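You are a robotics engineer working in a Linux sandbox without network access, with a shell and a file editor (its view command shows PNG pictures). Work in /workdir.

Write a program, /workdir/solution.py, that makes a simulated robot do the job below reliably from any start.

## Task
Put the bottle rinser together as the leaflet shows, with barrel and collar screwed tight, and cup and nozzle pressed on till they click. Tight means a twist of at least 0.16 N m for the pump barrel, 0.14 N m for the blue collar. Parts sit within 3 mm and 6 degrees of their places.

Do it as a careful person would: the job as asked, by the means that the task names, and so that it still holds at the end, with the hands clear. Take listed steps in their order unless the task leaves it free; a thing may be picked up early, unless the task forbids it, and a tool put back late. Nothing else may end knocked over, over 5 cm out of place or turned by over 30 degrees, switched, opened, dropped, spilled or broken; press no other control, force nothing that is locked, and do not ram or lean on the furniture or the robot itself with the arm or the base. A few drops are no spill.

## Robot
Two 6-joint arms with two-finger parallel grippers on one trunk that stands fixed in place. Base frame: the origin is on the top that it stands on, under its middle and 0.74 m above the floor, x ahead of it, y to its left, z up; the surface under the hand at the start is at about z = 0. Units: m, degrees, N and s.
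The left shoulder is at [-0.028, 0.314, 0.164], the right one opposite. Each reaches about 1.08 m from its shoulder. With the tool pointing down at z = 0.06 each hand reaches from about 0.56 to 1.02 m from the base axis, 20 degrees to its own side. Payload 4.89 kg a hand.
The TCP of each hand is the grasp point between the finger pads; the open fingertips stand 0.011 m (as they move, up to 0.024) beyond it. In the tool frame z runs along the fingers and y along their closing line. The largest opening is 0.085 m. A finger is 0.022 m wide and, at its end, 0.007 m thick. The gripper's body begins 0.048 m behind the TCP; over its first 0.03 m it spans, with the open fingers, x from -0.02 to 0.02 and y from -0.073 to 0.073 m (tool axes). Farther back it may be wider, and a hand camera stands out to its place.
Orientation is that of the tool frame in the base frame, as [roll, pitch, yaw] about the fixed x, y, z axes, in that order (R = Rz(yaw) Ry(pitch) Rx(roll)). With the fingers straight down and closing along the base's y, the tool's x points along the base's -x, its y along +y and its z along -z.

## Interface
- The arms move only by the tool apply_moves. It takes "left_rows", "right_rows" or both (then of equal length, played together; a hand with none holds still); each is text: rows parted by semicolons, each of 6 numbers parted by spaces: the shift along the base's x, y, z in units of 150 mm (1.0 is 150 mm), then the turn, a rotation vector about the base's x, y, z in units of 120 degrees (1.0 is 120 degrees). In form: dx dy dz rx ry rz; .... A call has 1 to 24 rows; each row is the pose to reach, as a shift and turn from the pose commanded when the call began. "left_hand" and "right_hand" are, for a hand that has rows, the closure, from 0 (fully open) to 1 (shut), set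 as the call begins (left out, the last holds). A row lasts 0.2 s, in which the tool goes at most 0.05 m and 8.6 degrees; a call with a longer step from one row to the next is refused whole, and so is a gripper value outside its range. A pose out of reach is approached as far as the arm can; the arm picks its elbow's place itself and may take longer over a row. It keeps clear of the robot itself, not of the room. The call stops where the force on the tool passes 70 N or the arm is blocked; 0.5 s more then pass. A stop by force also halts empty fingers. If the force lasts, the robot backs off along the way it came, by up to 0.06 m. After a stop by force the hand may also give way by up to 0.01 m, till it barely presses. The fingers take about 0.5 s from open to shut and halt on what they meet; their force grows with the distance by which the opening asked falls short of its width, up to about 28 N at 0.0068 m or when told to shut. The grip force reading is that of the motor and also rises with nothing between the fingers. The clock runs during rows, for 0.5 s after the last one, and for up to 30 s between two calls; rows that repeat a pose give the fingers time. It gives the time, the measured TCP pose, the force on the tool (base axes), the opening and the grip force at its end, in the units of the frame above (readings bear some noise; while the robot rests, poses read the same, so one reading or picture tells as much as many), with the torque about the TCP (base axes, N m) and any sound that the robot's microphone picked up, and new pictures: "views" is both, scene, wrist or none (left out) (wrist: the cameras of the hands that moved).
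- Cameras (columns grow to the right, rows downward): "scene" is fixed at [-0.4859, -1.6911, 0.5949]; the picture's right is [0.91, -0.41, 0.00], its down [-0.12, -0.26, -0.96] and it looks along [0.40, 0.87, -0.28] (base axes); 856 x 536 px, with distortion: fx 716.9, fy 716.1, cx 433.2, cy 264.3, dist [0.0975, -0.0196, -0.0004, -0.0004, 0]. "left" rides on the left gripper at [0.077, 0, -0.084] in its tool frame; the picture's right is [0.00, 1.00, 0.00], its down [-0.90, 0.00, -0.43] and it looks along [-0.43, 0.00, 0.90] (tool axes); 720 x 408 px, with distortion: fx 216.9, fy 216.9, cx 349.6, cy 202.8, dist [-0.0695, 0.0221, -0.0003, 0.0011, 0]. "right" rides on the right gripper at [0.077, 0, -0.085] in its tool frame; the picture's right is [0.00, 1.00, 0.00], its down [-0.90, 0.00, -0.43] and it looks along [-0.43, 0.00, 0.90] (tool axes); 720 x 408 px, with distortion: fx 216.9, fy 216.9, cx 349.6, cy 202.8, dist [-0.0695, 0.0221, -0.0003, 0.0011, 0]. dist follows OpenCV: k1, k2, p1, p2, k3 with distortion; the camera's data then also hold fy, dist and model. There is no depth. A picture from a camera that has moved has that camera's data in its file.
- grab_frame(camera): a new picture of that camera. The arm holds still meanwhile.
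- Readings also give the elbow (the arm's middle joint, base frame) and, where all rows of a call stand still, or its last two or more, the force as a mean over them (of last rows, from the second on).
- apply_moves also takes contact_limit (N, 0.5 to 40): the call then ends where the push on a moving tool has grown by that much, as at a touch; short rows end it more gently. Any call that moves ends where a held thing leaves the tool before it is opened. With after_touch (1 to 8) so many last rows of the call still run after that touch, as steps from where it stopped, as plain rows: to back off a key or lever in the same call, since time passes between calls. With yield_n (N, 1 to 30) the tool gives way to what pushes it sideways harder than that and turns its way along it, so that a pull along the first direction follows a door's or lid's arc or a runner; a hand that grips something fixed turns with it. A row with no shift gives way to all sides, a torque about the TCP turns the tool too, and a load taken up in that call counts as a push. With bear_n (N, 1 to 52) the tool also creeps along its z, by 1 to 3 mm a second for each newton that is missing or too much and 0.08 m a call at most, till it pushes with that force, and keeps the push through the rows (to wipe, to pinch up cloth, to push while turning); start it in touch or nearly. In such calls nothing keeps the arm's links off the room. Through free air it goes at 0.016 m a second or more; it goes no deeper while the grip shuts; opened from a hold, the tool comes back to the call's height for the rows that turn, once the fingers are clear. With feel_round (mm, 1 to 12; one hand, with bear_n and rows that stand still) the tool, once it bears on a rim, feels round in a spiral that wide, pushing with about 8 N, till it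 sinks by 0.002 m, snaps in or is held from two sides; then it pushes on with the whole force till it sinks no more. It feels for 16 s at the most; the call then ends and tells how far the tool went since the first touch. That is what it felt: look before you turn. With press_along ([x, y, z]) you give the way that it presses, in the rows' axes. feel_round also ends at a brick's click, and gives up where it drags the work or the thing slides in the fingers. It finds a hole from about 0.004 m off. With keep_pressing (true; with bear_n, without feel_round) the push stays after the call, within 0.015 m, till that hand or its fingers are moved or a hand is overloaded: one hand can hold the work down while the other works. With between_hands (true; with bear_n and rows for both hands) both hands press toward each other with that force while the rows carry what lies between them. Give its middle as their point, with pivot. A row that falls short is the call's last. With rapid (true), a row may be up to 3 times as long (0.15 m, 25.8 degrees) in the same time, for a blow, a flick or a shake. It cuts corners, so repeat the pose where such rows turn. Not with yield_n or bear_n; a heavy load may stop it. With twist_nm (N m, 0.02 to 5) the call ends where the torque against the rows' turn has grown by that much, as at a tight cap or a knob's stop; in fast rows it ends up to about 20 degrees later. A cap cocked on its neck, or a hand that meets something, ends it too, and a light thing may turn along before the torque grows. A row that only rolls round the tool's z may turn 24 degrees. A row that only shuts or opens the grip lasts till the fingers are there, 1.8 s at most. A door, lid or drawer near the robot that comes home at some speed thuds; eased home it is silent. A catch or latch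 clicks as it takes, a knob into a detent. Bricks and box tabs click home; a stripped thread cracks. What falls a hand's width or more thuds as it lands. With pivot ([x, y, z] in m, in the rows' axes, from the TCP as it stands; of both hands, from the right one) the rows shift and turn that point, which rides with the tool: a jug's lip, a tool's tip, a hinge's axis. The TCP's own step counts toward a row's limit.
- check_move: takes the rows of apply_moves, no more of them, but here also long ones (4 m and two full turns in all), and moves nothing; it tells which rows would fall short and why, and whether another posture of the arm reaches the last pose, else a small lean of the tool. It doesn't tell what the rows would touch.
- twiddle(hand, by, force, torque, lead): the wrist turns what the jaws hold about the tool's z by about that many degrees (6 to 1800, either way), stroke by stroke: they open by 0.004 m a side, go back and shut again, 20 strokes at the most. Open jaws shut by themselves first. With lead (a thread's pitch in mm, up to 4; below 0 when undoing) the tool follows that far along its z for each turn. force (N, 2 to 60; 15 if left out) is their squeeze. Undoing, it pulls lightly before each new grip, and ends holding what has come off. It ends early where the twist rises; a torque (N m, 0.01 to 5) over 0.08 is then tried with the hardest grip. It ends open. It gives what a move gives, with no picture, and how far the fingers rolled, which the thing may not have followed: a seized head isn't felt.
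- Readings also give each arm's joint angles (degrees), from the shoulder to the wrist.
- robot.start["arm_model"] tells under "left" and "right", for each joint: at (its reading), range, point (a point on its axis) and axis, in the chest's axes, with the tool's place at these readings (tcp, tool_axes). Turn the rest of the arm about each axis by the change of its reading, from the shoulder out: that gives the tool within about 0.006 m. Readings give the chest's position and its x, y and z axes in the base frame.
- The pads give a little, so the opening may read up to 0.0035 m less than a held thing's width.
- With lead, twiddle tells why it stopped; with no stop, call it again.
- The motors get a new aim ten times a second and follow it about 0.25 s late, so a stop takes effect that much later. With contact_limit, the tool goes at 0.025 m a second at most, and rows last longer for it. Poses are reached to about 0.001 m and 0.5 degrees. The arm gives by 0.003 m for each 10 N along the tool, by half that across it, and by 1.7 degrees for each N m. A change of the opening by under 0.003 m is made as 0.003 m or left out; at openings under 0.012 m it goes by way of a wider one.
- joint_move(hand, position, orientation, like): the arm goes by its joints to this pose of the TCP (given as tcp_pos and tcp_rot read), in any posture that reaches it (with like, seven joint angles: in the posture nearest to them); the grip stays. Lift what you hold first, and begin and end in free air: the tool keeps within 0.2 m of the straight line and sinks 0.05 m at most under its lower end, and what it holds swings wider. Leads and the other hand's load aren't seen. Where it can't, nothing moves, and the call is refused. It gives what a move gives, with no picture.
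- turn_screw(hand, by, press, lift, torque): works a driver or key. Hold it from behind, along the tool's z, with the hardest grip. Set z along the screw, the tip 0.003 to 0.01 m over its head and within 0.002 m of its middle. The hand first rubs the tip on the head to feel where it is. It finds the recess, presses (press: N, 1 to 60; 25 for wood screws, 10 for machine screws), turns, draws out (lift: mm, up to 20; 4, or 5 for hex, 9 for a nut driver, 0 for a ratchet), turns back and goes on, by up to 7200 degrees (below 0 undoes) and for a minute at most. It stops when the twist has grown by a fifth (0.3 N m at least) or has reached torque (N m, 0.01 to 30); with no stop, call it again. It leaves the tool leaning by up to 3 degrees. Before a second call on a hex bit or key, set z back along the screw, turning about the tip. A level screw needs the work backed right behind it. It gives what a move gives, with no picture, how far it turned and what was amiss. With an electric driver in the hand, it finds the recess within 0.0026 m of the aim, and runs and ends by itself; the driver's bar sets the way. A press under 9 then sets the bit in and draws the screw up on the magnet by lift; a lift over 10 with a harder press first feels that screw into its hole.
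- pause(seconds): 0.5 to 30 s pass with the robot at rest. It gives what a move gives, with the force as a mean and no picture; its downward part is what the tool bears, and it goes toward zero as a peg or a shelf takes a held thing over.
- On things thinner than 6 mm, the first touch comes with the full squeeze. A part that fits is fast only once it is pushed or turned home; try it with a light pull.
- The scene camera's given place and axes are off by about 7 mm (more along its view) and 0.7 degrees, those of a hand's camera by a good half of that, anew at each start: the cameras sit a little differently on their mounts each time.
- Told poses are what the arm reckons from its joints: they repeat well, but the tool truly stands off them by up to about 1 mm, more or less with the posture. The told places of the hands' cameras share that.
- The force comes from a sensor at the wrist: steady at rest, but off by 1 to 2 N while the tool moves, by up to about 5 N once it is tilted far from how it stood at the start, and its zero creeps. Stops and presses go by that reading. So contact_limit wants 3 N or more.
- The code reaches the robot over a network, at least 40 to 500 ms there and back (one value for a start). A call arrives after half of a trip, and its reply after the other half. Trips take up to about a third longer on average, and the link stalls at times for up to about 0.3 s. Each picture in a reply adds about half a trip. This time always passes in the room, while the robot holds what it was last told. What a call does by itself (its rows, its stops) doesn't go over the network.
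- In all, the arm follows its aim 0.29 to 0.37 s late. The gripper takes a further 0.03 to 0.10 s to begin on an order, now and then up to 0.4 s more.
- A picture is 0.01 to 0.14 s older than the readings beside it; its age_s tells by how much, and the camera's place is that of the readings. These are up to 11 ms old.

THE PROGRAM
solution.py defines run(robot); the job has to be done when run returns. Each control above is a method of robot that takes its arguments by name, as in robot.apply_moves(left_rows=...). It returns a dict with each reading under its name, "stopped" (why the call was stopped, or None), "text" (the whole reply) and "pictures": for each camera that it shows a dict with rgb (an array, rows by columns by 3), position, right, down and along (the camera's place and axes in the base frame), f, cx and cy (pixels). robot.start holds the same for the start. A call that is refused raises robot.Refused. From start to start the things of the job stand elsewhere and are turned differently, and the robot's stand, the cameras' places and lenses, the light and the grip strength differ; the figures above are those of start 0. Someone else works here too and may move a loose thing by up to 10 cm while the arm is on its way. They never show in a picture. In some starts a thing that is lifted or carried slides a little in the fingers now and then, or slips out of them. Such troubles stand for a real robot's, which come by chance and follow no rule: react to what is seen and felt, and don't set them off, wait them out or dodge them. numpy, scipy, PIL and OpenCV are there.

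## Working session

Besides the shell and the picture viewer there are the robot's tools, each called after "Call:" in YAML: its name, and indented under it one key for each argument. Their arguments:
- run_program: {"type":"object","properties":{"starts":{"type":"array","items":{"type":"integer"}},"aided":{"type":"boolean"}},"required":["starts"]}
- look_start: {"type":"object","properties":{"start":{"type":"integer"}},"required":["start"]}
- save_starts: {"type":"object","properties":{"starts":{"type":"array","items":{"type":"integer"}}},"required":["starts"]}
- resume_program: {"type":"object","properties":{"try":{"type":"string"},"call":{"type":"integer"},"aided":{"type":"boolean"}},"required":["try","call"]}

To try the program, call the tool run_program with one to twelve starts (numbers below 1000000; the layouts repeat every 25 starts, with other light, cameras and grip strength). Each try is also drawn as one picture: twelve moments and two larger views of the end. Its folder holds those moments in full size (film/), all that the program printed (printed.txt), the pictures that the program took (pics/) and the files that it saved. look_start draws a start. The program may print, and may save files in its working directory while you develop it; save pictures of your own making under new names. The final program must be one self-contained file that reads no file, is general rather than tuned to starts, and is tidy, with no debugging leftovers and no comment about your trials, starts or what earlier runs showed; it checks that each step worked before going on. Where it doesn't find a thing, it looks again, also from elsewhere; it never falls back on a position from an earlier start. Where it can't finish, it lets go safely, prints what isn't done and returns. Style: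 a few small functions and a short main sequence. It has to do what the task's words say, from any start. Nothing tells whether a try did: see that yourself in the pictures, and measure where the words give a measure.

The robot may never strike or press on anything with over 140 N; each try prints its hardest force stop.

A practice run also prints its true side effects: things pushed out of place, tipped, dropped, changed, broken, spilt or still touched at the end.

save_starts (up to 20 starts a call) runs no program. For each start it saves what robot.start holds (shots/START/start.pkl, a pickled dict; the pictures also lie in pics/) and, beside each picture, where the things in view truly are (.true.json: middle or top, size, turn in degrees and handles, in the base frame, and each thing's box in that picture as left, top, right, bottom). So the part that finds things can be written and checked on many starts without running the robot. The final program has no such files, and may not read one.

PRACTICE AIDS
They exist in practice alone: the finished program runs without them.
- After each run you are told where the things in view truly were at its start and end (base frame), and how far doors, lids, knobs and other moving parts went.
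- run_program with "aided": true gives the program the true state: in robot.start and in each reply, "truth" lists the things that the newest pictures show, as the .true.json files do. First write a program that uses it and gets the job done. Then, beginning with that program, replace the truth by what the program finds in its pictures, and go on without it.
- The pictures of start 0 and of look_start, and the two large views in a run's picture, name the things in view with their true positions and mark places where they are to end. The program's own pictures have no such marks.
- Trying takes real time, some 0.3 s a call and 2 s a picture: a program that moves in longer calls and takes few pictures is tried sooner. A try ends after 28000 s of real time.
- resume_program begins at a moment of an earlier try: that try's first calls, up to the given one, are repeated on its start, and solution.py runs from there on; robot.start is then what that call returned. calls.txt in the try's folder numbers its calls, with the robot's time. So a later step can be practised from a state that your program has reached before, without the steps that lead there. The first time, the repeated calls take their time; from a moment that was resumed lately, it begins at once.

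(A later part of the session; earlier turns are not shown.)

```bash
cd /workdir/dev; cat s1_geometry.py s2_things.py s3_robot.py
```

```text
"""Puts the bottle rinser together with two arms and their hand cameras."""
import re
from contextlib import suppress
from dataclasses import dataclass, replace
from functools import cached_property, partial
from itertools import islice, product

import cv2
import numpy as np
from scipy.ndimage import maximum_filter
from scipy.spatial.distance import cdist
from scipy.spatial.transform import Rotation

MM = 0.001
X, Y, Z = np.eye(3)
HANDS = ("left", "right")


class Trouble(Exception):
    """A step did not work."""


class NoWay(Trouble):
    """An arm cannot get to a place; it has not moved."""


# ---------------------------------------------------------------- poses (4 x 4 matrices)

def frame(at=(0, 0, 0), turn=(0, 0, 0)):
    """The pose at a place, turned by a rotation vector in degrees."""
    pose = np.eye(4)
    pose[:3, :3] = Rotation.from_rotvec(np.radians(turn)).as_matrix()
    pose[:3, 3] = at
    return pose


def frame_along(at, axis, side=None):
    """The pose whose z runs along `axis` and whose y is as near to `side` as can be."""
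    z = unit(axis)
    if side is None:
        side = Y if abs(z[1]) < 0.9 else X
    x = unit(np.cross(side, z))
    pose = frame(at)
    pose[:3, :3] = np.column_stack([x, np.cross(z, x), z])
    return pose


def inverse(pose):
    return np.linalg.inv(pose)


def place(pose, points):
    return np.asarray(points) @ pose[:3, :3].T + pose[:3, 3]


def unit(vectors):
    return vectors / (np.linalg.norm(vectors, axis=-1, keepdims=True) + 1e-12)


def turn_between(start, end):
    """The rotation vector, in degrees, that turns one pose into another."""
    return Rotation.from_matrix(end[:3, :3] @ start[:3, :3].T).as_rotvec(degrees=True)


def distance(a, b):
    return np.linalg.norm(a[:3, 3] - b[:3, 3])


def lean(a, b=np.eye(4)):
    """The angle in degrees between the z axes of two poses."""
    return np.degrees(np.arccos(np.clip(a[:3, 2] @ b[:3, 2], -1, 1)))


def heading(degrees):
    angles = np.radians(degrees)
    return np.stack([np.cos(angles), np.sin(angles), 0 * angles], axis=-1)


def shifted(pose, by):
    return frame(by) @ pose


def backed(pose, by):
    """A tool pose drawn back along its own axis."""
    return pose @ frame(-by * Z)


def spun(pose, about, degrees):
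    """A pose turned anticlockwise about the upright line through a point."""
    return frame(about, degrees * Z) @ shifted(pose, -about)


# ---------------------------------------------------------------- the things on the table

class Part:
    """A solid of revolution about its own z axis, which points up once it is assembled.

    `profile` runs anticlockwise through (radius, height) in mm; `tilts` are the leans at which it can rest;
    `waists` are the (radius, height) at which it can be gripped, the first being the one to fit it by.
    """

    def __init__(self, name, colour, profile, tilts=(0,), waists=((0, 0),)):
        self.name, self.colour, self.tilts = name, colour, tilts
        self.profile, self.waists = np.array(profile) * MM, np.array(waists) * MM
        self.radius, self.height = self.profile.max(axis=0)
        self.middle, self.span = self.height / 2 * Z, np.hypot(self.radius, self.height / 2)
        reach = min(self.radius, self.height / 2)
        self.balls = np.array([[0, 0, z, self.radius] for z in np.linspace(reach, self.height - reach, 5)])
        sides = np.roll(self.profile, -1, axis=0) - self.profile
        off_axis = 2 * self.profile[:, 0] + sides[:, 0] > 0
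        self.corners, self.sides = self.profile[off_axis], sides[off_axis]
        self.normals = unit(self.sides[:, ::-1] * (1, -1))

    def resting(self, at, tilt=0, bearing=0):
        """Its pose on a level surface, with its middle over a point of that and its top leaning toward a bearing."""
        pose = frame(turn=bearing * Z) @ frame(turn=tilt * Y)
        pose[:2, 3] = at[:2] - place(pose, self.middle)[:2]
        pose[2, 3] = at[2] - self.lowest(pose)
        return pose

    def lowest(self, pose):
        return pose[2, 3] - (self.profile @ (np.hypot(*pose[:2, 2]), -pose[2, 2])).max()

    def beneath(self, pose):
        """The point under its middle of the surface that it rests on."""
        return np.append(place(pose, self.middle)[:2], self.lowest(pose))

    def from_sides(self, points):
        """Where points (..., 1 or sides, 3) lie from each side's corner, and how far they are from that side."""
        off = np.stack([np.hypot(points[..., 0], points[..., 1]), points[..., 2]], -1) - self.corners
        share = np.clip((off * self.sides).sum(-1) / (self.sides ** 2).sum(-1), 0, 1)
        return off, np.linalg.norm(off - share[..., None] * self.sides, axis=-1)

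    def gap(self, points):
        """Signed distance of points, given in its own frame, from its surface."""
        off, gaps = self.from_sides(points[..., None, :])
        crosses = (off[..., 1] < 0) != (off[..., 1] < self.sides[:, 1])
        crosses &= (off * self.normals).sum(-1) * self.sides[:, 1] < 0
        return np.where(crosses.sum(-1) % 2, -1, 1) * gaps.min(-1)

    def hit(self, eye, rays):
        """How far each ray from the eye goes till it meets the surface; inf where it misses."""
        rise, flare = self.sides[:, 1], self.sides[:, 0]
        level, slope = self.corners[:, 0] * rise + (eye[2] - self.corners[:, 1]) * flare, rays[:, 2:] * flare
        a = rise ** 2 * (rays[:, :2] ** 2).sum(1, keepdims=True) - slope ** 2 + 1e-18
        b = rise ** 2 * (rays[:, :2] @ eye[:2])[:, None] - level * slope
        c = rise ** 2 * (eye[:2] @ eye[:2]) - level ** 2
        root = np.sqrt(np.maximum(b * b - a * c, 0))
        lengths = np.stack([(-b - root) / a, (-b + root) / a])
        _, gaps = self.from_sides(eye + lengths[..., None] * rays[:, None])
        return np.where((gaps < 1e-5) & (lengths > 0), lengths, np.inf).min(axis=(0, 2))

    def edges(self, eye):
        """Points, with their tangents, of the outlines and sharp rims that are seen from the eye."""
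        points, tangents = [], []
        toward, aside = np.arctan2(eye[1], eye[0]), np.hypot(eye[0], eye[1])
        for k, ((radius, z), side, normal) in enumerate(zip(self.corners, self.sides, self.normals)):
            angles = np.linspace(0, 360, int(np.clip(radius / 0.0005, 10, 72)), endpoint=False)
            ring = heading(angles)
            both = self.normals[[k - 1, k]]
            facing = np.outer(ring @ eye - radius, both[:, 0]) + (eye[2] - z) * both[:, 1] > 0
            keep = (facing.any(1) if both[0] @ both[1] < 0.5 else facing[:, 0] != facing[:, 1]) & (radius > 0)
            points.append(radius * ring[keep] + z * Z)
            tangents.append(heading(angles[keep] + 90))
            grazing = radius * normal[0] - (eye[2] - z) * normal[1]
            if abs(grazing) < abs(normal[0] * aside):
                count = int(np.linalg.norm(side) / 0.003) + 1
                along = (radius, z) + np.outer((np.arange(count) + 0.5) / count, side)
                for out in heading(np.degrees(toward + np.arccos(grazing / normal[0] / aside) * np.array([1, -1]))):
                    points.append(along @ (out, Z))
                    tangents.append(np.tile(unit(side @ (out, Z)), (count, 1)))
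        points, tangents = np.vstack(points), np.vstack(tangents)
        seen = self.hit(eye, unit(points - eye)) > np.linalg.norm(points - eye, axis=1) - 1.5 * MM
        return points[seen], tangents[seen]

    def bearings(self, tilt):
        return range(0, 360, 15) if tilt % 180 else [0]

    @cached_property
    def cloud(self):
        """Points scattered through it and the air close around it."""
        margin = 6 * MM + self.radius / 6
        points = self.middle + np.random.default_rng(0).uniform(-1, 1, (20000, 3)) * (self.span + margin)
        return points[(self.gap(points) < margin) & (points[:, 2] > -margin)][:200]


class Tent(Part):
    """The leaflet: a board that leans back along its own x, on a prop."""
    FACES = np.array([(-0.866, 0, 0.5), (0.989, 0, 0.149), -Z, Y, -Y])
    OFFSETS = np.array([0.0663, 0.1152, 0, 0.21, 0.21])

    def gap(self, points):
        beyond = points @ self.FACES.T - self.OFFSETS
        side_view = np.maximum.reduce([*np.moveaxis(beyond[..., :2], -1, 0), points[..., 2] - self.height,
                                       -0.0765 - points[..., 0]])
        across = beyond[..., 3:].max(-1)
        return np.where(np.minimum(side_view, across) > 0, np.hypot(side_view, across), np.maximum(side_view, across))

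    def hit(self, eye, rays):
        slopes = rays @ self.FACES.T + 1e-12
        lengths = (self.OFFSETS - self.FACES @ eye) / slopes
        enters, leaves = np.where(slopes < 0, lengths, 0).max(1), np.where(slopes > 0, lengths, np.inf).min(1)
        return np.where((enters < leaves) & (enters > 0), enters, np.inf)

    def edges(self, eye):
        run, end, slant = np.linspace(-0.9, 0.9, 20), np.ones(20), np.array([0.0765, 0, 0.1325])
        points = np.outer(np.r_[run, run, end, -end], 0.21 * Y) + np.outer(np.r_[end, -end, run, run], slant)
        return self.middle + points, np.repeat([Y, Y, unit(slant), unit(slant)], 20, axis=0)

    def bearings(self, tilt):
        return range(-24, 25, 8)


BASIN = Part("basin", "red", [(0, 0), (80, 0), (97.9, 52), (90.6, 52), (76.4, 4.4), (22.7, 4.4), (22.7, 20.5),
                              (18.6, 20.5), (18.6, 4.4), (0, 4.4)])
BARREL = Part("barrel", "white", [(0, 0.3), (16.7, 0.3), (17.2, 3), (17.2, 83.5), (15.7, 85), (14, 85), (14, 6), (0, 6)],
              (90, 0, 180), [(17, 62), (17, 25)])
BALL = Part("ball", "green", [(8 * np.sin(a), 8 - 8 * np.cos(a)) for a in np.linspace(0, np.pi, 13)], (0,), [(8, 8)])
SPRING = Part("spring", "steel", [(0, 0), (12.5, 0), (12.5, 59), (0, 59)], (0, 90), [(12, 55), (12, 18)])
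PLUNGER = Part("plunger", "white", [(0, 0), (11.1, 0), (12.5, 2), (12.5, 13.8), (5.9, 13.8), (5.9, 55), (4.9, 55),
                                    (4.9, 69), (3.5, 69), (3.5, 80), (2.3, 82), (0, 82)], (0, 98), [(6, 45), (12.5, 8)])
COLLAR = Part("collar", "blue", [(17.5, 0), (22.8, 0), (22.8, 20), (6.2, 20), (6.2, 14), (17.5, 14)], (0, 90, 180), [(22.7, 23)])
CUP = Part("cup", "red", [(5, 0), (14.2, 0), (14.2, 14), (25.9, 27), (25.9, 36), (22.5, 36), (22.5, 29), (10, 14), (5, 14)],
           (0, 67, 180), [(25, 31), (14.2, 7)])
NOZZLE = Part("nozzle", "yellow", [(4, 0), (9.3, 0), (9.3, 13), (6.9, 13), (6.9, 42), (3.8, 52), (0, 52), (0, 13), (4, 13)],
              (94.2, 0), [(7, 38), (9.3, 7)])
DISH = Part("dish", "shiny", [(0, 0), (20, 0), (24, 7), (22, 7), (19, 1.5), (0, 1.5)])
LEAFLET = Tent("leaflet", "paper", [(0, 0), (240, 0), (240, 265), (0, 265)])
LOOSE = (BARREL, BALL, SPRING, PLUNGER, COLLAR, CUP, NOZZLE)
THINGS = (LEAFLET, BASIN, CUP, COLLAR, NOZZLE, BALL, BARREL, PLUNGER, SPRING, DISH)  # plainest to see first
BASIN_FLOOR, BOSS_TOP = 0.0044, 0.0205
SEATS = {BARREL: 0.005, BALL: 0.011, SPRING: 0.011, PLUNGER: 0.071, COLLAR: 0.076, CUP: 0.126, NOZZLE: 0.14}
ENCLOSED, PRESSED = (BALL, SPRING), (CUP, NOZZLE)
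TIGHT = {BARREL: 0.16, COLLAR: 0.14}  # N m


# ---------------------------------------------------------------- the robot's shape and joints

SHOULDER = np.array([0.06, -0.42, 0.164])  # of the right arm; the left one is its mirror image
UPPER_ARM, FOREARM, WRIST_AHEAD, WRIST_ASIDE, HAND = 0.425, 0.392, 0.1, 0.134, 0.242
JOINT_LOW = np.array([-167, -90, 12, -62, 15, -172])
JOINT_HIGH = np.array([167, 108, 161, 268, 165, 172])
POINTING_DOWN = frame(turn=(0, 180, 0))
MIRROR = {"left": np.diag([1.0, -1, 1, 1]), "right": np.eye(4)}
OPEN = 0.085


def other(hand):
    return "left" if hand == "right" else "right"


def chain(start, end, radius):
    """Spheres (x, y, z, radius) that fill a rod."""
    count = int(np.ceil(np.linalg.norm(np.subtract(end, start)) / (0.75 * radius))) + 1
    return np.column_stack([np.linspace(start, end, count), np.full(count, radius)])


POLE = np.vstack([chain((0, 0, 0.012), (0, 0, 0.03), 0.052), chain((-0.085, 0, 0.08), (0.055, 0, 0.08), 0.034),
                  chain((0.005, 0, 0.09), (-0.17, 0, 0.8), 0.028), chain((-0.17, 0, 0.88), (-0.2, 0, 1.05), 0.1)])
LINKS = [np.vstack([chain((0, 0, -0.15), (0, 0, -0.13), 0.079), chain((0, 0, -0.09), (0, 0, 0.012), 0.067)]),
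         np.vstack([chain((0, 0.07, 0), (0, 0.15, 0), 0.067), chain((0, 0.138, 0.05), (0, 0.138, 0.37), 0.054)]),
         np.vstack([chain((0, 0.02, 0), (0, 0.15, 0), 0.067), chain((0, 0.007, 0.06), (0, 0.007, 0.35), 0.045)]),
         np.vstack([chain((0, -0.01, 0), (0, 0.09, 0), 0.045), chain((-0.018, 0.134, 0), (0.06, 0.134, 0), 0.045)]),
         chain((0, 0, 0.018), (0, 0, -0.1), 0.045)]


def fingertip(width):
    """How far the fingertips stand beyond the TCP at this opening."""
    return np.sqrt(0.057 ** 2 - (width / 2 - 0.005) ** 2) - 0.032


def hand_balls(width):
    """Spheres that fill the gripper and its camera, in the tool frame."""
    y, tip = width / 2, fingertip(width)
    pin, knuckle = (0, y + 0.024, tip - 0.052), (0, 0.058, -0.063 - 0.28 * width)
    pad = [[x, y + 0.0037, tip - back, 0.0037] for x in (-0.0075, 0, 0.0075) for back in np.arange(0.0035, 0.04, 0.007)]
    finger = np.vstack([pad, [[0, y + 0.011, tip - 0.035, 0.0115], [0, y + 0.013, tip - 0.048, 0.015]],
                        np.column_stack([np.linspace(pin, knuckle, 4), np.full(4, 0.013)]),
                        [[0, y / 2 + 0.014, -0.062, 0.02], [0, 0.043, -0.08, 0.016]]])
    body = [[0, 0, -0.115, 0.043], [0, 0, -0.092, 0.04], [-0.04, 0, -0.085, 0.027], [-0.04, 0, -0.11, 0.027],
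            [0.053, 0, -0.108, 0.015], [0.081, 0, -0.095, 0.021]]
    return np.vstack([finger, finger * (1, -1, 1, 1), body])


def link_frames(hand, joints):
    """Poses (n, 6, 4, 4) of the five links and the tool for n rows of joint angles."""
    joints = np.atleast_2d(joints)
    steps = [(SHOULDER, Z, joints[:, 0]), ((0, 0, 0), Y, joints[:, 1]), ((0, 0, UPPER_ARM), Y, joints[:, 2]),
             ((0, 0, FOREARM), Y, -joints[:, 3]), ((WRIST_AHEAD, WRIST_ASIDE, 0), X, 90 - joints[:, 4]),
             ((0, 0, -HAND), Z, -joints[:, 5])]
    pose, frames = MIRROR[hand], []
    for offset, axis, angles in steps:
        step = np.tile(frame(offset), (len(joints), 1, 1))
        step[:, :3, :3] = Rotation.from_rotvec(np.radians(angles)[:, None] * axis).as_matrix()
        pose = pose @ step
        frames.append(pose)
    frames[-1] = pose @ POINTING_DOWN @ MIRROR[hand]
    return np.stack(frames, axis=1)


def joints_for(hand, poses):
    """Joint angles (n, 6) that give n tool poses; a row is NaN where the pose is out of reach."""
    poses = MIRROR[hand] @ np.reshape(poses, (-1, 4, 4)) @ MIRROR[hand]
    wrist = poses[:, :3, 3] - HAND * poses[:, :3, 2] - SHOULDER
    ahead = np.sqrt(np.maximum(wrist[:, 0] ** 2 + wrist[:, 1] ** 2 - WRIST_ASIDE ** 2, 1e-9))
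    swing = (np.arctan2(wrist[:, 1], wrist[:, 0]) - np.arctan2(WRIST_ASIDE, ahead) + np.pi) % (2 * np.pi) - np.pi
    rest = Rotation.from_rotvec(-swing[:, None] * Z).as_matrix() @ poses[:, :3, :3] @ POINTING_DOWN[:3, :3]
    pitch, roll = np.arctan2(rest[:, 0, 2], rest[:, 2, 2]), -np.arcsin(np.clip(rest[:, 1, 2], -1, 1))
    out, up = ahead - WRIST_AHEAD * np.cos(pitch), wrist[:, 2] + WRIST_AHEAD * np.sin(pitch)
    elbow = np.arccos(np.clip((out ** 2 + up ** 2 - UPPER_ARM ** 2 - FOREARM ** 2) / (2 * UPPER_ARM * FOREARM), -1, 1))
    lift = np.arctan2(out, up) - np.arctan2(FOREARM * np.sin(elbow), UPPER_ARM + FOREARM * np.cos(elbow))
    joints = np.degrees(np.column_stack([swing, lift, elbow, lift + elbow - pitch, np.pi / 2 - roll,
                                         -np.arctan2(rest[:, 1, 0], rest[:, 1, 1])]))
    joints[(ahead < 0.08) | (joints < JOINT_LOW).any(1) | (joints > JOINT_HIGH).any(1)] = np.nan
    return joints


def arm_balls(hand, joints, carried):
    """Centres (n, m, 3), radii (m) and link numbers (m) of the spheres that fill an arm and what it carries."""
    frames, groups = link_frames(hand, joints), LINKS + [carried]
    centres = [balls[:, :3] @ frames[:, k, :3, :3].transpose(0, 2, 1) + frames[:, k, None, :3, 3]
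               for k, balls in enumerate(groups)]
    links = np.repeat(np.arange(6), [len(balls) for balls in groups])
    return np.concatenate(centres, axis=1), np.vstack(groups)[:, 3], links
```

```bash
cd /workdir/dev; cat s4_motion.py
```

```text
# ---------------------------------------------------------------- moving without touching anything

ROOM_LOW, ROOM_HIGH = np.array([-0.42, -0.9, -1]), np.array([0.8, 0.9, 1.1])
FREE_BEHIND_LEAFLET = 0.21  # it stands near the table's far edge, and the room ends soon after that
GUARD = 0.029  # the robot refuses to come nearer to itself
LEFT_END, RIGHT_END, NEIGHBOUR_TOP = 0.68, -0.75, 0.32  # beyond these stand things on other tables
SWEEP = np.radians([0.85, 0.85, 0.6, 0.3, 0.27, 0.11])  # metres that a degree of each joint moves the hand
PARKED = np.array([[swing, -15, 55, 40, 90, 0] for swing in (-45, -90, -135, -165, 0, 45)], float)


def camera_pose(shot):
    return frame_along(shot["position"], shot["along"], shot["down"])


class Rig:
    """The robot, its newest readings, and what is known of the things around it."""

    def __init__(self, robot):
        self.robot, self.reading = robot, robot.start
        self.things, self.last_seen, self.held, self.fitted = {}, {}, {}, []
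        self.told_mounts = {hand: inverse(self.tool(hand)) @ camera_pose(robot.start["pictures"][hand]) for hand in HANDS}
        self.mounts = dict(self.told_mounts)
        self.chance, self.setbacks, self.clicked = np.random.default_rng(0), 0, False

    def whim(self):
        """A random number to add to the merit of a choice, so that a step that went wrong is tried in another way."""
        return self.setbacks * self.chance.normal()

    def seat(self, part):
        return shifted(self.things[BASIN], SEATS[part] * Z)

    def note(self, thing, pose):
        """Notes where a thing is; what is fitted goes along with the basin."""
        self.things[thing] = pose
        self.things.update({part: self.seat(part) for part in self.fitted})

    def release(self, hand):
        """Notes that a hand holds nothing any more, and where its part was last; returns the grip it had."""
        grip = self.held.pop(hand)
        self.last_seen[grip.part] = self.tool(hand) @ grip.in_hand
        return grip

    def tool(self, hand):
        pose = frame(self.reading[f"{hand}_tcp_pos"])
        pose[:3, :3] = Rotation.from_euler("xyz", self.reading[f"{hand}_tcp_rot"], degrees=True).as_matrix()
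        return pose

    def joints(self, hand):
        return np.delete(self.reading[f"{hand}_joint angles"], 2)

    def width(self, hand):
        return min(self.reading[f"{hand}_width"], OPEN)

    def carried(self, hand):
        """Spheres, in the tool frame, of a hand and what it holds."""
        balls = hand_balls(self.width(hand))
        if hand not in self.held:
            return balls
        grip = self.held[hand]
        return np.vstack([balls, np.column_stack([place(grip.in_hand, grip.part.balls[:, :3]), grip.part.balls[:, 3]])])

    def body(self, hand, joints=None):
        """Spheres (x, y, z, radius) of an arm, in the base frame."""
        joints = self.joints(hand) if joints is None else joints
        centres, radii, _ = arm_balls(hand, joints, hand_balls(self.width(hand)))
        return np.column_stack([centres[0], radii])

    def foot(self, hand):
        return self.body(hand)[:len(LINKS[0])]


def ball_gaps(centres, radii, balls):
    """The gap between each of the spheres (n, m) and the nearest of some others."""
    gaps = cdist(centres.reshape(-1, 3), balls[:, :3]) - balls[:, 3]
    return gaps.min(axis=1).reshape(centres.shape[:2]) - radii


def room_gaps(rig, centres, radii, skip, floor):
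    """The gap between each sphere and the table, the room, the leaflet and the things."""
    gaps = np.minimum(centres - ROOM_LOW, ROOM_HIGH - centres).min(-1)
    x, y, z = np.moveaxis(centres, -1, 0)
    gaps = np.minimum(gaps, np.maximum(np.minimum(LEFT_END - y, y - RIGHT_END), z - NEIGHBOUR_TOP))
    if LEAFLET in rig.things:
        gaps = np.minimum(gaps, rig.things[LEAFLET][0, 3] + FREE_BEHIND_LEAFLET - x)
    else:
        gaps = np.minimum.reduce([gaps, np.maximum(0.25 + z / 2 - x, z - LEAFLET.height), 0.42 + FREE_BEHIND_LEAFLET - x])
    for part, pose in rig.things.items():
        local = place(inverse(pose), centres)
        if part is BASIN:  # the fingers may go down to its floor
            local[..., 2] = np.maximum(local[..., 2], BASIN_FLOOR + 0.01)
        near = np.linalg.norm(local - part.middle, axis=-1) < part.span + radii + 0.04
        if part not in skip and near.any():
            gaps[near] = np.minimum(gaps[near], part.gap(local[near]))
    return np.minimum(gaps - radii, floor * (z - radii) + 0.02 * (radii < 0.005))


def clearance(rig, hand, joints, carried, skip=(), floor=1.0, fellow=None):
    """For each row of joints, the least gap between the arm and anything else; -1 where out of reach.

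    The gap to the table counts `floor` times; of the other arm only the foot counts unless `fellow` is given.
    """
    joints = np.atleast_2d(joints)
    if fellow is None:
        fellow = rig.foot(other(hand))
    robot = np.vstack([POLE, fellow + (0, 0, 0, GUARD)])
    least = np.full(len(joints), -1.0)
    valid = np.flatnonzero(~np.isnan(joints).any(axis=1))
    for rows in np.array_split(valid, len(valid) // 100 + 1) if len(valid) else ():
        centres, radii, links = arm_balls(hand, joints[rows], carried)
        moving = links > 0
        gaps = np.minimum(room_gaps(rig, centres[:, moving], radii[moving], skip, floor),
                          ball_gaps(centres[:, moving], radii[moving], robot)).min(axis=1)
        for link, first in ((0, 2), (1, 3), (2, 5)):
            a, b = links == link, links >= first
            apart = np.linalg.norm(centres[:, a, None] - centres[:, None, b], axis=-1)
            gaps = np.minimum(gaps, (apart - radii[a, None] - radii[b]).min(axis=(1, 2)) - GUARD)
        least[rows] = gaps
    return least


def room_along(rig, hand, courses, width, skip=()):
    """For each course of tool poses (n, k, 4, 4), the least gap along it; -1 where the arm can't follow it."""
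    joints = joints_for(hand, courses).reshape(len(courses), -1, 6)
    joints[~(np.ptp(joints, axis=1) < 60).all(axis=1)] = np.nan
    return clearance(rig, hand, joints.reshape(-1, 6), hand_balls(width), skip).reshape(joints.shape[:2]).min(axis=1)


def stride(a, b):
    return np.linalg.norm((a - b) * SWEEP, axis=-1)


def explore(start, goal, free, chance):
    """Joint waypoints from start to goal, found by growing two random trees toward each other."""
    trees = [[[start]], [[goal]]]
    for turn in range(700):
        target, ways = chance.uniform(JOINT_LOW, JOINT_HIGH), {}
        for side, reach in ((turn % 2, 0.25), (1 - turn % 2, np.inf)):
            way = trees[side][np.argmin(stride(np.array([way[-1] for way in trees[side]]), target))]
            target = way[-1] + (target - way[-1]) * min(1, reach / (stride(way[-1], target) + 1e-9))
            if not free(way[-1], target):
                break
            ways[side] = way + [target]
            trees[side].append(ways[side])
        else:
            return ways[0] + ways[1][-2::-1]
    return None


def shorten(way, free):
    """The way without the waypoints that it does not need."""
    way = [joints for a, b in zip(way, way[1:]) for joints in np.linspace(a, b, 4)[:-1]] + [way[-1]]
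    kept, at = [way[0]], 0
    while at < len(way) - 1:
        at = next(to for to in range(len(way) - 1, at, -1) if to == at + 1 or free(way[at], way[to]))
        kept.append(way[at])
    return kept


def route(rig, hand, goal):
    """Joint waypoints to the goal that keep well off everything, and more so the farther from their ends."""
    ends = np.array([rig.joints(hand), goal])
    gaps = partial(clearance, rig, hand, carried=rig.carried(hand), floor=0.27, fellow=rig.body(other(hand)))
    at_ends = gaps(ends)
    for margin in (0.025, 0.012, 0.005):
        def free(a, b):
            joints = np.linspace(a, b, int(stride(a, b) / 0.015) + 2)
            eased = at_ends - 2 * MM + 3 * margin * stride(joints[:, None], ends)
            reachable = np.isfinite(joints_for(hand, link_frames(hand, joints[1:])[:, -1])).all()
            return reachable and (gaps(joints) >= np.minimum(margin, eased.min(axis=1))).all()

        for rise in (0, 0.05, 0.1, 0.2, 0.3):
            over = joints_for(hand, shifted(link_frames(hand, ends)[:, -1], rise * Z))
            way = [ends[0], *over, goal] if rise else list(ends)
            if not np.isnan(way).any() and all(map(free, way, way[1:])):
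                return way
        way = explore(*ends, free, rig.chance)
        if way:
            return shorten(way, free)
    raise NoWay(f"the {hand} arm finds no free way")


def play(rig, hand, poses, **options):
    """Moves the tool through the poses, one a row; returns why it was stopped, or None."""
    for first in range(0, len(poses), 24):
        now = rig.tool(hand)
        rows = [np.r_[(pose - now)[:3, 3] / 0.15, turn_between(now, pose) / 120] for pose in poses[first:first + 24]]
        text = "; ".join(" ".join(f"{value:.6f}" for value in row) for row in rows)
        try:
            rig.reading = rig.robot.apply_moves(**{f"{hand}_rows": text}, **options)
        except rig.robot.Refused as refusal:
            raise Trouble(f"a move was refused ({refusal})") from refusal
        rig.clicked |= bool(re.search(r"heard:.*(snap|click)", rig.reading["text"]))
        if hand in rig.held and (rig.width(hand) < 3 * MM or "left the tool" in rig.reading["text"]):
            raise Trouble(f"the {rig.release(hand).part.name} has slipped out of the fingers")
        if rig.reading["stopped"]:
            break
    return rig.reading["stopped"]


def line(start, end, step=0.01):
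    """Poses along a straight move, without its start."""
    turn = turn_between(start, end)
    count = int(max(distance(start, end) / step, np.linalg.norm(turn) / 6)) + 1
    poses = np.array([frame(turn=turn * share) @ start for share in np.arange(1, count + 1) / count])
    poses[:, :3, 3] = np.linspace(start[:3, 3], end[:3, 3], count + 1)[1:]
    return poses


def glide(rig, hand, end, step=0.02, **options):
    """Moves the tool straight to a pose and lets it settle; returns why it was stopped, or None."""
    return play(rig, hand, [*line(rig.tool(hand), end, step), end], **options)


def rows_along(hand, a, b):
    """Tool poses, no farther apart than a row may be, from one set of joint angles to another."""
    joints = np.linspace(a, b, 60)
    poses = link_frames(hand, joints)[:, -1]
    cost = [max(distance(p, q) / 0.04, np.linalg.norm(turn_between(p, q)) / 7.5, np.abs(b - a).max() / 59 / 9)
            for p, q in zip(poses, poses[1:])]
    spent = np.cumsum([0, *cost])
    shares = np.interp(np.linspace(0, spent[-1], int(spent[-1]) + 2)[1:], spent, np.linspace(0, 1, 60))
    return link_frames(hand, a + shares[:, None] * (b - a))[:, -1]


def travel(rig, hand, goal):
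    """Takes an arm through free air to the goal's joint angles."""
    if np.isnan(goal).any():
        raise NoWay(f"the {hand} arm cannot reach that far")
    if stride(rig.joints(hand), goal) < 0.003:
        return
    way, poses = route(rig, hand, goal), []
    for a, b in zip(way, way[1:]):
        poses += list(rows_along(hand, a, b))
        poses.append(poses[-1])
    stopped = play(rig, hand, poses)
    if stopped or stride(rig.joints(hand), goal) > 0.03:
        raise Trouble(f"the {hand} arm did not arrive: {stopped}")


def make_room(rig, hand, joints):
    """Parks the other arm where it is out of the way of a posture, if need be after drawing this one back."""
    idle = other(hand)
    centres, radii, _ = arm_balls(hand, joints, hand_balls(OPEN))
    apart = np.array([ball_gaps(centres, radii, rig.body(idle, park)[len(LINKS[0]):]).min() for park in PARKED])
    score = np.minimum(apart, np.where(PARKED[:, 0] < 0, 0.1, 0.06)) - 0.005 * stride(PARKED, rig.joints(idle))
    score[clearance(rig, idle, PARKED, rig.carried(idle)) < 0.01] -= 1
    try:
        travel(rig, idle, PARKED[np.argmax(score)])
    except NoWay:
        travel(rig, hand, PARKED[0])
        travel(rig, idle, PARKED[np.argmax(score)])


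def go(rig, hand, pose):
    """Takes the tool to a pose, after getting the other arm out of the way."""
    joints = joints_for(hand, pose)[0]
    if not np.isnan(joints).any():
        make_room(rig, hand, joints)
    travel(rig, hand, joints)


def lift_clear(rig):
    """Lifts each hand that is down among the things, unless that takes it nearer to something."""
    for hand in HANDS:
        tool = rig.tool(hand)
        poses = line(tool, shifted(tool, 0.08 * Z))
        gaps = clearance(rig, hand, joints_for(hand, poses), rig.carried(hand), fellow=rig.body(other(hand)))
        if tool[2, 3] < 0.3 and gaps.min() > np.clip(gaps[0] - MM, -0.02, 0.005):
            play(rig, hand, poses)


def set_width(rig, hand, width):
    play(rig, hand, [rig.tool(hand)], **{f"{hand}_hand": float(np.clip(1 - width / OPEN, 0, 1))})
```

```bash
cd /workdir/dev; cat s5_pictures.py
```

```text
# ---------------------------------------------------------------- pictures, and fitting shapes to them

class View:
    """What a hand camera sees, with its arm as it stands or at other joint angles."""

    def __init__(self, rig, hand, joints=None):
        shot = rig.robot.start["pictures"][hand]
        self.rig, self.hand = rig, hand
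        self.tool = rig.tool(hand) if joints is None else link_frames(hand, joints)[0, -1]
        self.lens = np.array([[shot["f"], 0, shot["cx"]], [0, shot["fy"], shot["cy"]], [0, 0, 1]])
        self.warp, self.size = np.array(shot["dist"], float), np.array(shot["rgb"].shape[1::-1])
        self.robot = np.vstack([POLE, rig.body(other(hand)), rig.body(hand, joints)])
        self.held = [(grip.part, rig.tool(grip.hand) @ grip.in_hand) for grip in rig.held.values()]

    @property
    def camera(self):
        return self.tool @ self.rig.mounts[self.hand]

    def pixels(self, points):
        """Where points, given in the camera's frame, appear."""
        flat = np.clip(points[..., :2] / np.maximum(points[..., 2:], 1e-3), -3, 3)
        k1, k2, p1, p2, k3 = self.warp
        square = (flat ** 2).sum(-1, keepdims=True)
        flat = flat * (1 + square * (k1 + square * (k2 + square * k3)) + 2 * (flat @ (p2, p1))[..., None]) + square * (p2, p1)
        return flat * np.diag(self.lens)[:2] + self.lens[:2, 2]

    def project(self, points):
        return self.pixels(place(inverse(self.camera), points))

    def on_level(self, pixels, z):
        """Where the rays through these pixels reach the height z."""
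        flat = cv2.undistortPoints(np.array(pixels, float).reshape(-1, 1, 2), self.lens, self.warp)[:, 0]
        eye, rays = self.camera[:3, 3], unit(np.column_stack([flat, np.ones(len(flat))])) @ self.camera[:3, :3].T
        return eye + rays * (z - eye[2]) / np.minimum(rays[:, 2:], -1e-3)

    def behind_robot(self, points):
        eye, radii = self.camera[:3, 3], self.robot[:, 3]
        off = self.robot[:, :3] - eye
        along = unit(points - eye) @ off.T
        crossed = (along ** 2 > (off ** 2).sum(axis=1) - radii ** 2) & (along > radii)
        return (crossed & (along < np.linalg.norm(points - eye, axis=1)[:, None])).any(axis=1)

    def behind_things(self, points, but):
        eye = self.camera[:3, 3]
        rays, nearest = unit(points - eye), np.full(len(points), np.inf)
        for thing, pose in [*self.rig.things.items(), *self.held]:
            if thing not in but:
                nearest = np.minimum(nearest, reach_of(thing, pose, eye, rays))
        return nearest < np.linalg.norm(points - eye, axis=1) - MM

    def shows(self, points, but=None):
        """Which points lie within the picture, and not behind the robot or a thing."""
        pixels = self.project(points)
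        within = ((pixels > 2) & (pixels < self.size - 3)).all(axis=1)
        return within & ~self.behind_robot(points) & ~self.behind_things(points, [but])

    def share_of(self, thing, pose):
        """How much of a thing at this pose is in view."""
        return self.shows(place(pose, thing.cloud[:60]), but=thing).mean()


class Picture(View):
    """The picture that a hand camera has just taken."""

    def __init__(self, rig, hand, rgb):
        super().__init__(rig, hand)
        self.rgb = cv2.GaussianBlur(rgb.astype(np.float32), (0, 0), 0.6)

    @cached_property
    def ground(self):
        """For every fourth pixel, the point of the table's plane there, and whether the robot leaves it in view."""
        points = self.on_level(np.stack(np.meshgrid(*[np.arange(1.5, size, 4) for size in self.size]), axis=-1), 0)
        return points, ~self.behind_robot(points)

    def evidence(self, thing, in_basin):
        """How much (0 to 1) each pixel has a thing's colour, and is unlike the ground; NaN where that is hidden."""
        (points, unmasked), shape = self.ground, self.size[::-1] // 4
        clear = unmasked & ~self.behind_things(points, [thing])
        on_table = clear & (np.abs(points - (0.25, 0, 0)) < (0.37, 0.5, 0.01)).all(axis=1)
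        colours = colour_images(np.log(self.rgb + 8), on_table.reshape(shape))
        own, odd = colours[thing.colour], colours["odd"] * (thing is not LEAFLET)
        if in_basin:
            clear = unmasked & ~clear & ~self.behind_things(points, [thing, BASIN])
            own = odd = 1 - colours["red"]
        clear = cv2.resize(cv2.erode(clear.reshape(shape).astype(np.uint8), np.ones((3, 3))), tuple(self.size))
        return np.where(clear[..., None], np.dstack([own, np.maximum(own, odd)]), np.nan).astype(np.float32)

    @cached_property
    def coils(self):
        """An image in which the spring's wire melts into one bright patch."""
        grain = cv2.morphologyEx(np.log(self.rgb.mean(axis=2) + 8), cv2.MORPH_GRADIENT, np.ones((3, 3)))
        return 200 * np.sqrt(cv2.morphologyEx(grain, cv2.MORPH_CLOSE, cv2.getStructuringElement(cv2.MORPH_ELLIPSE, (7, 7))))


def blur(image, sigma):
    return cv2.GaussianBlur(image.astype(np.float32), (0, 0), sigma).reshape(image.shape)


def ramp(values, low, high):
    return np.clip((values - low) / (high - low), 0, 1)


def colour_images(logs, on_table):
    """Sorts pixels into colours by how they differ from the bare table around them."""
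    small = cv2.resize(logs, on_table.shape[::-1], interpolation=cv2.INTER_AREA)
    grey = on_table & (np.ptp(small, axis=2) < 0.4)
    grey |= not grey.any()
    table = usual = np.percentile(small[grey], 40, axis=0)
    for sigma, tolerance in ((20, 0.3), (10, 0.2), (6, 0.12), (6, 0.1)):
        off = small - table
        weight = (grey * np.exp(-(off.mean(axis=2) ** 2 + 27 * off.var(axis=2)) / tolerance ** 2))[..., None]
        table = table + blur(weight * off, sigma) / (blur(weight, sigma) + 0.02)
    off = logs - cv2.resize(table.astype(np.float32), logs.shape[1::-1])
    light, redder, yellower = off.mean(axis=2), off[..., 0] - off[..., 1], off[..., 1] - off[..., 2]
    grain = blur(np.abs(blur(light, 0.5) - blur(light, 1.6)), 1.2)
    pale = ramp(np.abs(redder) + np.abs(yellower), 0.24, 0.16) * ramp(blur(light, 2), -0.8, -0.5)
    red = ramp(redder, 0.15, 0.45) * ramp(yellower, 0.6, 0.4)
    steel = ramp(grain / np.median(grain[2::4, 2::4][grey]), 3, 8) * pale
    white = ramp(yellower + 0.12 * np.clip(light, -0.1, 0.6), 0.025, 0.055) * pale
    return {"red": red, "steel": steel, "white": white, "shiny": np.maximum(steel, ramp(light, 0.1, 0.3) * pale),
            "odd": cv2.erode(np.maximum.reduce([ramp(np.abs(redder) + np.abs(yellower), 0.1, 0.2),
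                                      ramp(light, 0.1, 0.25), ramp(-light, 0.6, 0.9)]), np.ones((3, 3))),
            "green": ramp(-redder, 0.1, 0.3) * ramp(yellower, 0, 0.1),
            "blue": ramp(-yellower, 0.08, 0.25) * ramp(-redder, 0, 0.1),
            "yellow": ramp(yellower, 0.35, 0.65),
            "paper": np.maximum(ramp((logs - usual).mean(axis=2), 0, 0.4), red)}


def reach_of(thing, pose, eye, rays):
    """How far rays go till they meet a thing at this pose."""
    eye, rays = place(inverse(pose), eye), rays @ pose[:3, :3]
    near = np.linalg.norm(np.cross(thing.middle - eye, rays), axis=1) < thing.span
    lengths = np.full(len(rays), np.inf)
    lengths[near] = thing.hit(eye, rays[near])
    return lengths


def sample(image, pixels, outside=0.0):
    maps = np.ascontiguousarray(pixels, np.float32).reshape(len(pixels), -1, 2)
    values = cv2.remap(image, maps, None, cv2.INTER_CUBIC, borderValue=(outside,) * 3)
    return values.reshape(*pixels.shape[:-1], -1)


def nearest_edges(image, pixels, normals, reach):
    """For each pixel, how far along its normal the most telling edge lies, and how strong that is (0 to 1)."""
    steps = np.arange(-reach - 1.5, reach + 1.6, 0.5)
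    strips = sample(image, pixels[:, None] + steps[:, None] * normals[:, None])
    change = np.linalg.norm(strips[:, 2:] - strips[:, :-2], axis=-1)
    before, peak, after, steps = change[:, :-2], change[:, 1:-1], change[:, 2:], steps[2:-2]
    merit = np.sqrt(peak) * (peak >= np.maximum(before, after)) * np.exp(-(steps / reach) ** 2)
    best = np.arange(len(pixels)), merit.argmax(axis=1)
    offsets = steps[best[1]] + 0.25 * (after - before)[best] / ((2 * peak - before - after)[best] + 1e-6)
    return np.clip(offsets, -reach, reach), np.clip(peak[best] / 12 - 0.25, 0, 1) * (merit[best] > 0)


def fit(thing, pictures, model, spread, reaches=(5, 4, 3, 2, 1.5, 1.5)):
    """The values, near zero by about `spread`, for which a thing's edges fall on those of the pictures.

    `model(values, picture)` gives the thing's pose in that camera's frame. Also returns the share of
    the edges that found a match.
    """
    spread = np.array(spread, float)
    values, matched = np.zeros(len(spread)), np.zeros(1)
    for reach in reaches:
        slopes, offsets, strengths = [np.zeros((0, len(spread)))], [], []
        for picture in pictures:
            pose = model(values * spread, picture)
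            points, tangents = thing.edges(inverse(pose)[:3, 3])
            seen = picture.shows(place(picture.camera @ pose, points), but=thing)
            if seen.sum() < 5:
                continue
            points, tangents = points[seen], tangents[seen]
            pixels = picture.pixels(place(pose, points))
            normals = unit(picture.pixels(place(pose, points + 1e-4 * tangents)) - pixels)[:, ::-1] * (1, -1)
            offset, strength = nearest_edges(picture.coils if thing is SPRING else picture.rgb, pixels, normals, reach)
            nudged = [picture.pixels(place(model((values + nudge) * spread, picture), points))
                      for nudge in 0.01 * np.eye(len(spread))]
            slopes.append(((np.array(nudged) - pixels) * normals).sum(-1).T / 0.01)
            offsets += list(offset)
            strengths += list(strength)
        if not offsets:
            break
        slopes, offsets, step = np.vstack(slopes), np.array(offsets), np.zeros(len(spread))
        for _ in range(4):
            weights = np.array(strengths) / (1 + (3 * (offsets - slopes @ step) / reach) ** 2)
            step = np.linalg.solve(slopes.T @ (weights[:, None] * slopes) + np.eye(len(spread)),
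                                   slopes.T @ (weights * offsets) - values)
        values += step
        matched = np.array(strengths) * (np.abs(offsets - slopes @ step) < 0.8)
    return values * spread, matched.mean()


def seen_mean(values, weights, axis):
    """The weighted mean of the values that aren't NaN, shrunk where their weights come to little."""
    return np.nansum(values * weights, axis) / ((np.isfinite(values) * weights).sum(axis) + 0.15)


def contrast(thing, views, pose, shifts=np.zeros((1, 3))):
    """How far a thing at this pose, and each shift of it, covers its colour and leaves bare table around it."""
    points, values, covered, weights = place(pose, thing.cloud), [], [], []
    for picture, image in views:
        eye = picture.camera[:3, 3]
        values.append(sample(image, picture.project(shifts[:, None] + points), np.nan))
        covered.append(np.isfinite(reach_of(thing, pose, eye, unit(points - eye))))
        weights.append(0.1 / ((points - eye) ** 2).sum(axis=1) / len(points) * 2)
    values, covered, weights = np.hstack(values), np.hstack(covered), np.hstack(weights)
    return (seen_mean(values[..., 0], weights * covered, 1) + seen_mean(1 - values[..., 1], weights * ~covered, 1) - 1)


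def square(count, step):
    """A level grid of points around the origin."""
    xs, ys = np.meshgrid(*[np.arange(-n, n + 1) * step for n in np.broadcast_to(count, 2)], indexing="ij")
    return np.stack([xs, ys, 0 * xs], axis=-1)


def likely_places(thing, views, tilt, around, within):
    """The few places, within some way of a point, where the pictures agree on a patch of a thing's colour."""
    if not np.any(within):
        return [around]
    step = np.clip(thing.radius / 4, 0.004, 0.02)
    shifts = square(np.ceil(np.divide(within, step)), step)
    middles = place(thing.resting(around, tilt), thing.middle) + shifts
    votes = seen_mean(np.array([sample(image, picture.project(middles), np.nan) for picture, image in views]), 1, 0)
    votes = 2 * blur(votes[..., 0], thing.span / step / 2.5) - blur(votes[..., 1], thing.span / step * 1.2)
    peaks = (votes == maximum_filter(votes, int(thing.span / step) + 2)) & (votes > 0.05)
    return around + shifts[peaks][np.argsort(-votes[peaks])[:4]]


def settled(thing, views, at, tilt):
    """The contrast, place, tilt and bearing of the resting pose near a place that covers a thing's colour best."""
    bearings = np.array(thing.bearings(tilt))
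    for step in thing.span * np.array([0.2, 0.1, 0.05, 0.025]):
        shifts = square(2, step).reshape(-1, 3)
        scores = np.array([contrast(thing, views, thing.resting(at, tilt, bearing), shifts) for bearing in bearings])
        turn, k = np.unravel_index(scores.argmax(), scores.shape)
        at, bearing = at + shifts[k], bearings[turn]
        if step < 0.15 * thing.span and len(bearings) > 1:
            bearings = bearing + np.arange(-2, 3) * abs(bearings[1] - bearings[0]) / 2
    return scores.max(), at, tilt, bearing


def fitted_at_rest(thing, pictures, at, tilt, bearing):
    """The resting pose near the given one that fits the pictures' edges, and how well it does."""
    def pose(values):
        return thing.resting(at + (*values[:2], 0), tilt, bearing + values[2])

    values, matched = fit(thing, pictures, lambda v, picture: inverse(picture.camera) @ pose(v), (0.005, 0.005, 8))
    return pose(values), matched


def find(thing, pictures, around=0.3 * X, within=(0.45, 0.66)):
    """The resting pose at which the pictures show a thing best, and its contrast there (0 if they don't).

    It is looked for around a point of the table, or of the basin's floor.
    """
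    views, guesses = [(picture, picture.evidence(thing, around[2] > MM)) for picture in pictures], []
    for tilt in thing.tilts:
        for at in likely_places(thing, views, tilt, around, within):
            showing = [view for view in views if view[0].share_of(thing, thing.resting(at, tilt)) > 0.15]
            guesses += [settled(thing, showing, at, tilt)] if showing else []
    best, top = (0, 0, None), max([guess[0] for guess in guesses], default=0)
    for score, at, tilt, bearing in guesses:
        for flip in (0, 180)[:2 if tilt % 180 else 1] if score > top - 0.15 else ():
            pose, matched = fitted_at_rest(thing, pictures, at, tilt, bearing + flip)
            score = contrast(thing, views, pose)[0]
            best = max(best, (score + 0.4 * matched + 0.05 * (tilt == thing.tilts[0]), score, pose), key=lambda b: b[0])
    return best[2], best[1]
```

```bash
cd /workdir/dev; cat s6_looking.py
```

```text
# ---------------------------------------------------------------- looking for things

LOOKOUT = 0.38  # the height from which the table is surveyed
SURVEY = [(0.4, -0.22, 0), (0.3, -0.05, -90), (0.33, -0.25, -155), (0.4, -0.45, -120)]  # x, y, yaw; mirrored for the left
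OUTSKIRTS = [(0.25, -0.65, 90), (-0.25, -0.45, 150), (0.5, -0.1, -60)]
GLIMPSED, CERTAIN = 0.15, 0.45  # contrasts


def middle_of(rig, thing):
    return place(rig.things[thing], thing.middle)


def basin_floor(rig):
    """The middle of the basin's floor, and how far from that a part can lie."""
    return rig.things[BASIN][:3, 3] + BASIN_FLOOR * Z, 0.07


def aimed(target, slant, bearing, roll):
    """The tool pose with the TCP at a target and the hand leaning back toward a bearing."""
    return frame(target, bearing * Z) @ frame(turn=slant * Y) @ POINTING_DOWN @ frame(turn=roll * Z)


def snap(rig, hand):
    play(rig, hand, [rig.tool(hand)], views="wrist")
    return Picture(rig, hand, rig.reading["pictures"][hand]["rgb"])


def look_from(rig, stations):
    """Yields pictures from those of the (hand, tool pose) stations that can be reached."""
    for hand, pose in stations:
        try:
            go(rig, hand, pose)
        except NoWay:
            continue
        yield snap(rig, hand)


def survey(rig, views):
    poses = [frame((x, y, LOOKOUT), yaw * Z) @ POINTING_DOWN for x, y, yaw in views]
    return list(look_from(rig, [(hand, MIRROR[hand] @ pose @ MIRROR[hand]) for hand in HANDS for pose in poses]))


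def viewpoints(rig, hand, target, back, slant, free):
    """Tool poses, aimed at a target from some way back, that give the camera a view to within `free` of it."""
    poses = np.array([backed(aimed(target, slant, bearing, roll), back)
                      for bearing in range(0, 360, 15) for roll in (range(0, 360, 45) if slant else [0])])
    eye = rig.mounts[hand][:3, 3]
    sight = chain(eye, back * Z + free * unit(eye - back * Z), 0.008)
    gaps = clearance(rig, hand, joints_for(hand, poses), np.vstack([hand_balls(OPEN), sight]))
    return poses[gaps > 0.012]


def views_of_basin(rig, hand, back, order=1):
    """Pictures of the basin from three sides."""
    options = (viewpoints(rig, hand, middle_of(rig, BASIN), back, slant, 0.13) for slant in (0, 20, 40, 55))
    poses = next((poses for poses in options if len(poses) > 9), None)
    if poses is None:
        return []
    rolls = joints_for(hand, poses)[:, 5]
    chosen = [np.argmin(np.abs(rolls - roll)) for roll in np.percentile(rolls, (12, 50, 88))[::order]]
    return list(look_from(rig, [(hand, pose) for pose in poses[chosen]]))


def calibrate(rig, hand):
    """Works out how a hand's camera sits on its mount, from views of the basin at several rolls."""
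    def model(values, picture):
        return inverse(picture.camera @ frame(values[:3], values[3:6])) @ shifted(rig.things[BASIN], (*values[6:], 0))

    for _ in range(3):
        pictures = views_of_basin(rig, hand, 0.26) + views_of_basin(rig, hand, 0.14, -1)
        values, matched = fit(BASIN, pictures, model, [0.004] * 3 + [0.4] * 3 + [0.005] * 2, (9, 7, 5, 4, 3, 2, 1.5, 1.5))
        print('calib', hand, len(pictures), values.round(4), matched)  # DEBUG
        if matched > 0.5:
            rig.mounts[hand] = rig.mounts[hand] @ frame(values[:3], values[3:6])
            rig.note(BASIN, shifted(rig.things[BASIN], (*values[6:], 0)))
            return pictures
        review(rig, BASIN, pictures[-2:])
    raise Trouble(f"the {hand} camera could not be lined up on the basin")


def spot_things(rig, things, pictures):
    """Notes where the pictures show these things; returns those that they don't show."""
    for thing in things:
        pose, score = find(thing, pictures)
        print('spot', thing.name, round(score, 2), None if pose is None else place(pose, thing.middle).round(3))  # DEBUG
        if score > GLIMPSED:
            rig.note(thing, pose)
    return [thing for thing in things if thing not in rig.things]


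def take_stock(rig):
    """Finds the things on the table and lines both cameras up."""
    for hand in HANDS:
        glide(rig, hand, shifted(rig.tool(hand), (LOOKOUT - rig.tool(hand)[2, 3]) * Z), 0.04)
    pictures = survey(rig, SURVEY)
    if BASIN in spot_things(rig, (LEAFLET, BASIN), pictures):
        pictures += survey(rig, OUTSKIRTS)
        if BASIN in spot_things(rig, (LEAFLET, BASIN), pictures):
            raise Trouble("the basin is nowhere to be seen")
    for hand in HANDS:
        pictures += calibrate(rig, hand)
    if set(spot_things(rig, [thing for thing in THINGS if thing is not BASIN], pictures)) & set(LOOSE):
        spot_things(rig, [thing for thing in THINGS if thing not in rig.things], pictures + survey(rig, OUTSKIRTS))


def facing(view, pose):
    """How squarely (0 to 1) a view shows the open end of the barrel at this pose."""
    rim = place(pose, BARREL.height * Z + BARREL.radius * heading(np.arange(0, 360, 60)))
    return view.shows(rim, BARREL).all() * unit(view.camera[:3, 3] - rim.mean(axis=0)) @ pose[:3, 2]


def flipped(pose):
    return pose @ frame(BARREL.height * Z, 180 * Y)


def right_way_round(pose, before, pictures):
    """The barrel's pose with its axis toward the open end, which shows a bright rim around a shaded inside."""
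    picture, shown = max(product(pictures, (pose, flipped(pose))), key=lambda pair: facing(*pair))
    if facing(picture, shown) < 0.65:
        return pose if lean(pose, before) < 90 else flipped(pose)
    rings = np.multiply.outer([3, 6, 9, 11, 15], MM * heading(np.arange(0, 360, 10))) + BARREL.height * Z
    *inside, rim = sample(blur(np.log(picture.rgb.mean(axis=2) + 8), 0.7), picture.project(place(shown, rings)))
    hollow = np.median(rim) - np.percentile(inside, 10) + 4 * np.std(inside)
    print('face', round(facing(picture, shown), 2), round(hollow, 2))  # DEBUG
    return shown if hollow > 0.7 else flipped(shown)


def review(rig, thing, pictures):
    """Looks for a thing around where it was; corrects its pose and says so if it is plainly there."""
    before = rig.things[thing]
    for within in (0, 0.13):
        pose, score = find(thing, pictures, thing.beneath(before), within)
        print('review', thing.name, within, round(score, 2), None if pose is None else ((place(pose, thing.middle) - middle_of(rig, thing)) * 1000).round(1), None if pose is None else round(lean(pose)))  # DEBUG
        if score > CERTAIN:
            rig.note(thing, right_way_round(pose, before, pictures) if thing is BARREL else pose)
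            return True
    return False


def review_around(rig, thing, pictures):
    """Reviews a thing and those neighbours that are well in view; forgets the thing's place if it isn't there."""
    for neighbour in THINGS[1:]:
        if neighbour in rig.things and neighbour not in (thing, *rig.fitted):
            near = np.linalg.norm(middle_of(rig, neighbour) - middle_of(rig, thing)) < neighbour.radius + 0.13
            if near and max(picture.share_of(neighbour, rig.things[neighbour]) for picture in pictures) > 0.7:
                review(rig, neighbour, pictures)
    if not review(rig, thing, pictures):
        rig.last_seen[thing] = rig.things.pop(thing)
    return thing in rig.things


def look_closely(rig, target, back, slants, worth, free):
    """A picture, in a list, from the viewpoint on a target whose view is worth most for the least moving."""
    def merit(station):
        hand, joints = station[0], joints_for(*station)[0]
        return worth(View(rig, hand, joints)) - 0.1 * stride(joints, rig.joints(hand)) + 0.1 * rig.whim()

    stations = [(hand, tool) for hand, slant in product(HANDS, slants)
                for tool in viewpoints(rig, hand, target, back, slant, free)]
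    return list(islice(look_from(rig, sorted(stations, key=merit, reverse=True)[:4]), 1))


def look_at_barrel_end(rig):
    """Looks at one end of the lying barrel, to learn which is the open one."""
    def worth(view):
        return 4 * min(max(facing(view, pose), facing(view, flipped(pose))), 0.8)

    pose = rig.things[BARREL]
    pictures = look_closely(rig, middle_of(rig, BARREL), 0.15, (35, 50), worth, free=0.085)
    if pictures:
        rig.things[BARREL] = right_way_round(pose, pose, pictures)


def look_at(rig, thing, pose, back):
    return look_closely(rig, place(pose, thing.middle), back, (0, 25), lambda view: view.share_of(thing, pose),
                        free=thing.span + 0.04)


def looks_for(rig, thing):
    """Yields pictures of the places where a lost thing may be, the likeliest first."""
    if thing in rig.last_seen:
        yield look_at(rig, thing, thing.resting(rig.last_seen[thing][:3, 3] * (1, 1, 0)), 0.28)
    yield views_of_basin(rig, "left" if middle_of(rig, BASIN)[1] > 0 else "right", 0.24)
    yield survey(rig, SURVEY)
    yield survey(rig, OUTSKIRTS)


def search(rig, thing):
    """Looks for a lost thing on the table and in the basin; says if it is found."""
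    pictures = []
    for more in filter(None, looks_for(rig, thing)):
        pictures += more
        for area in ((), basin_floor(rig)):
            pose, score = find(thing, pictures, *area)
            print('search', thing.name, len(area), round(score, 2), None if pose is None else (place(pose, thing.middle).round(3), round(lean(pose))))  # DEBUG
            if score > GLIMPSED:
                rig.note(thing, pose)
                closer = look_at(rig, thing, pose, 0.14)
                pictures += closer
                if closer and review_around(rig, thing, closer):
                    return True
                rig.things.pop(thing, None)
    return False


def on_stack(rig, part, pictures):
    """Whether the pictures show a part on the basin's axis, at its seat or a little above that."""
    def matched(pose):
        return fit(part, pictures, lambda v, picture: inverse(picture.camera) @ shifted(pose, v), (MM, MM, 2 * MM))[1]

    review(rig, BASIN, pictures)
    print('on stack', part.name, [round(matched(shifted(rig.seat(part), rise * MM * Z)), 2) for rise in (0, 4, 8, 12)])  # DEBUG
    return any(matched(shifted(rig.seat(part), rise * MM * Z)) > 0.5 for rise in (0, 4, 8, 12))
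```

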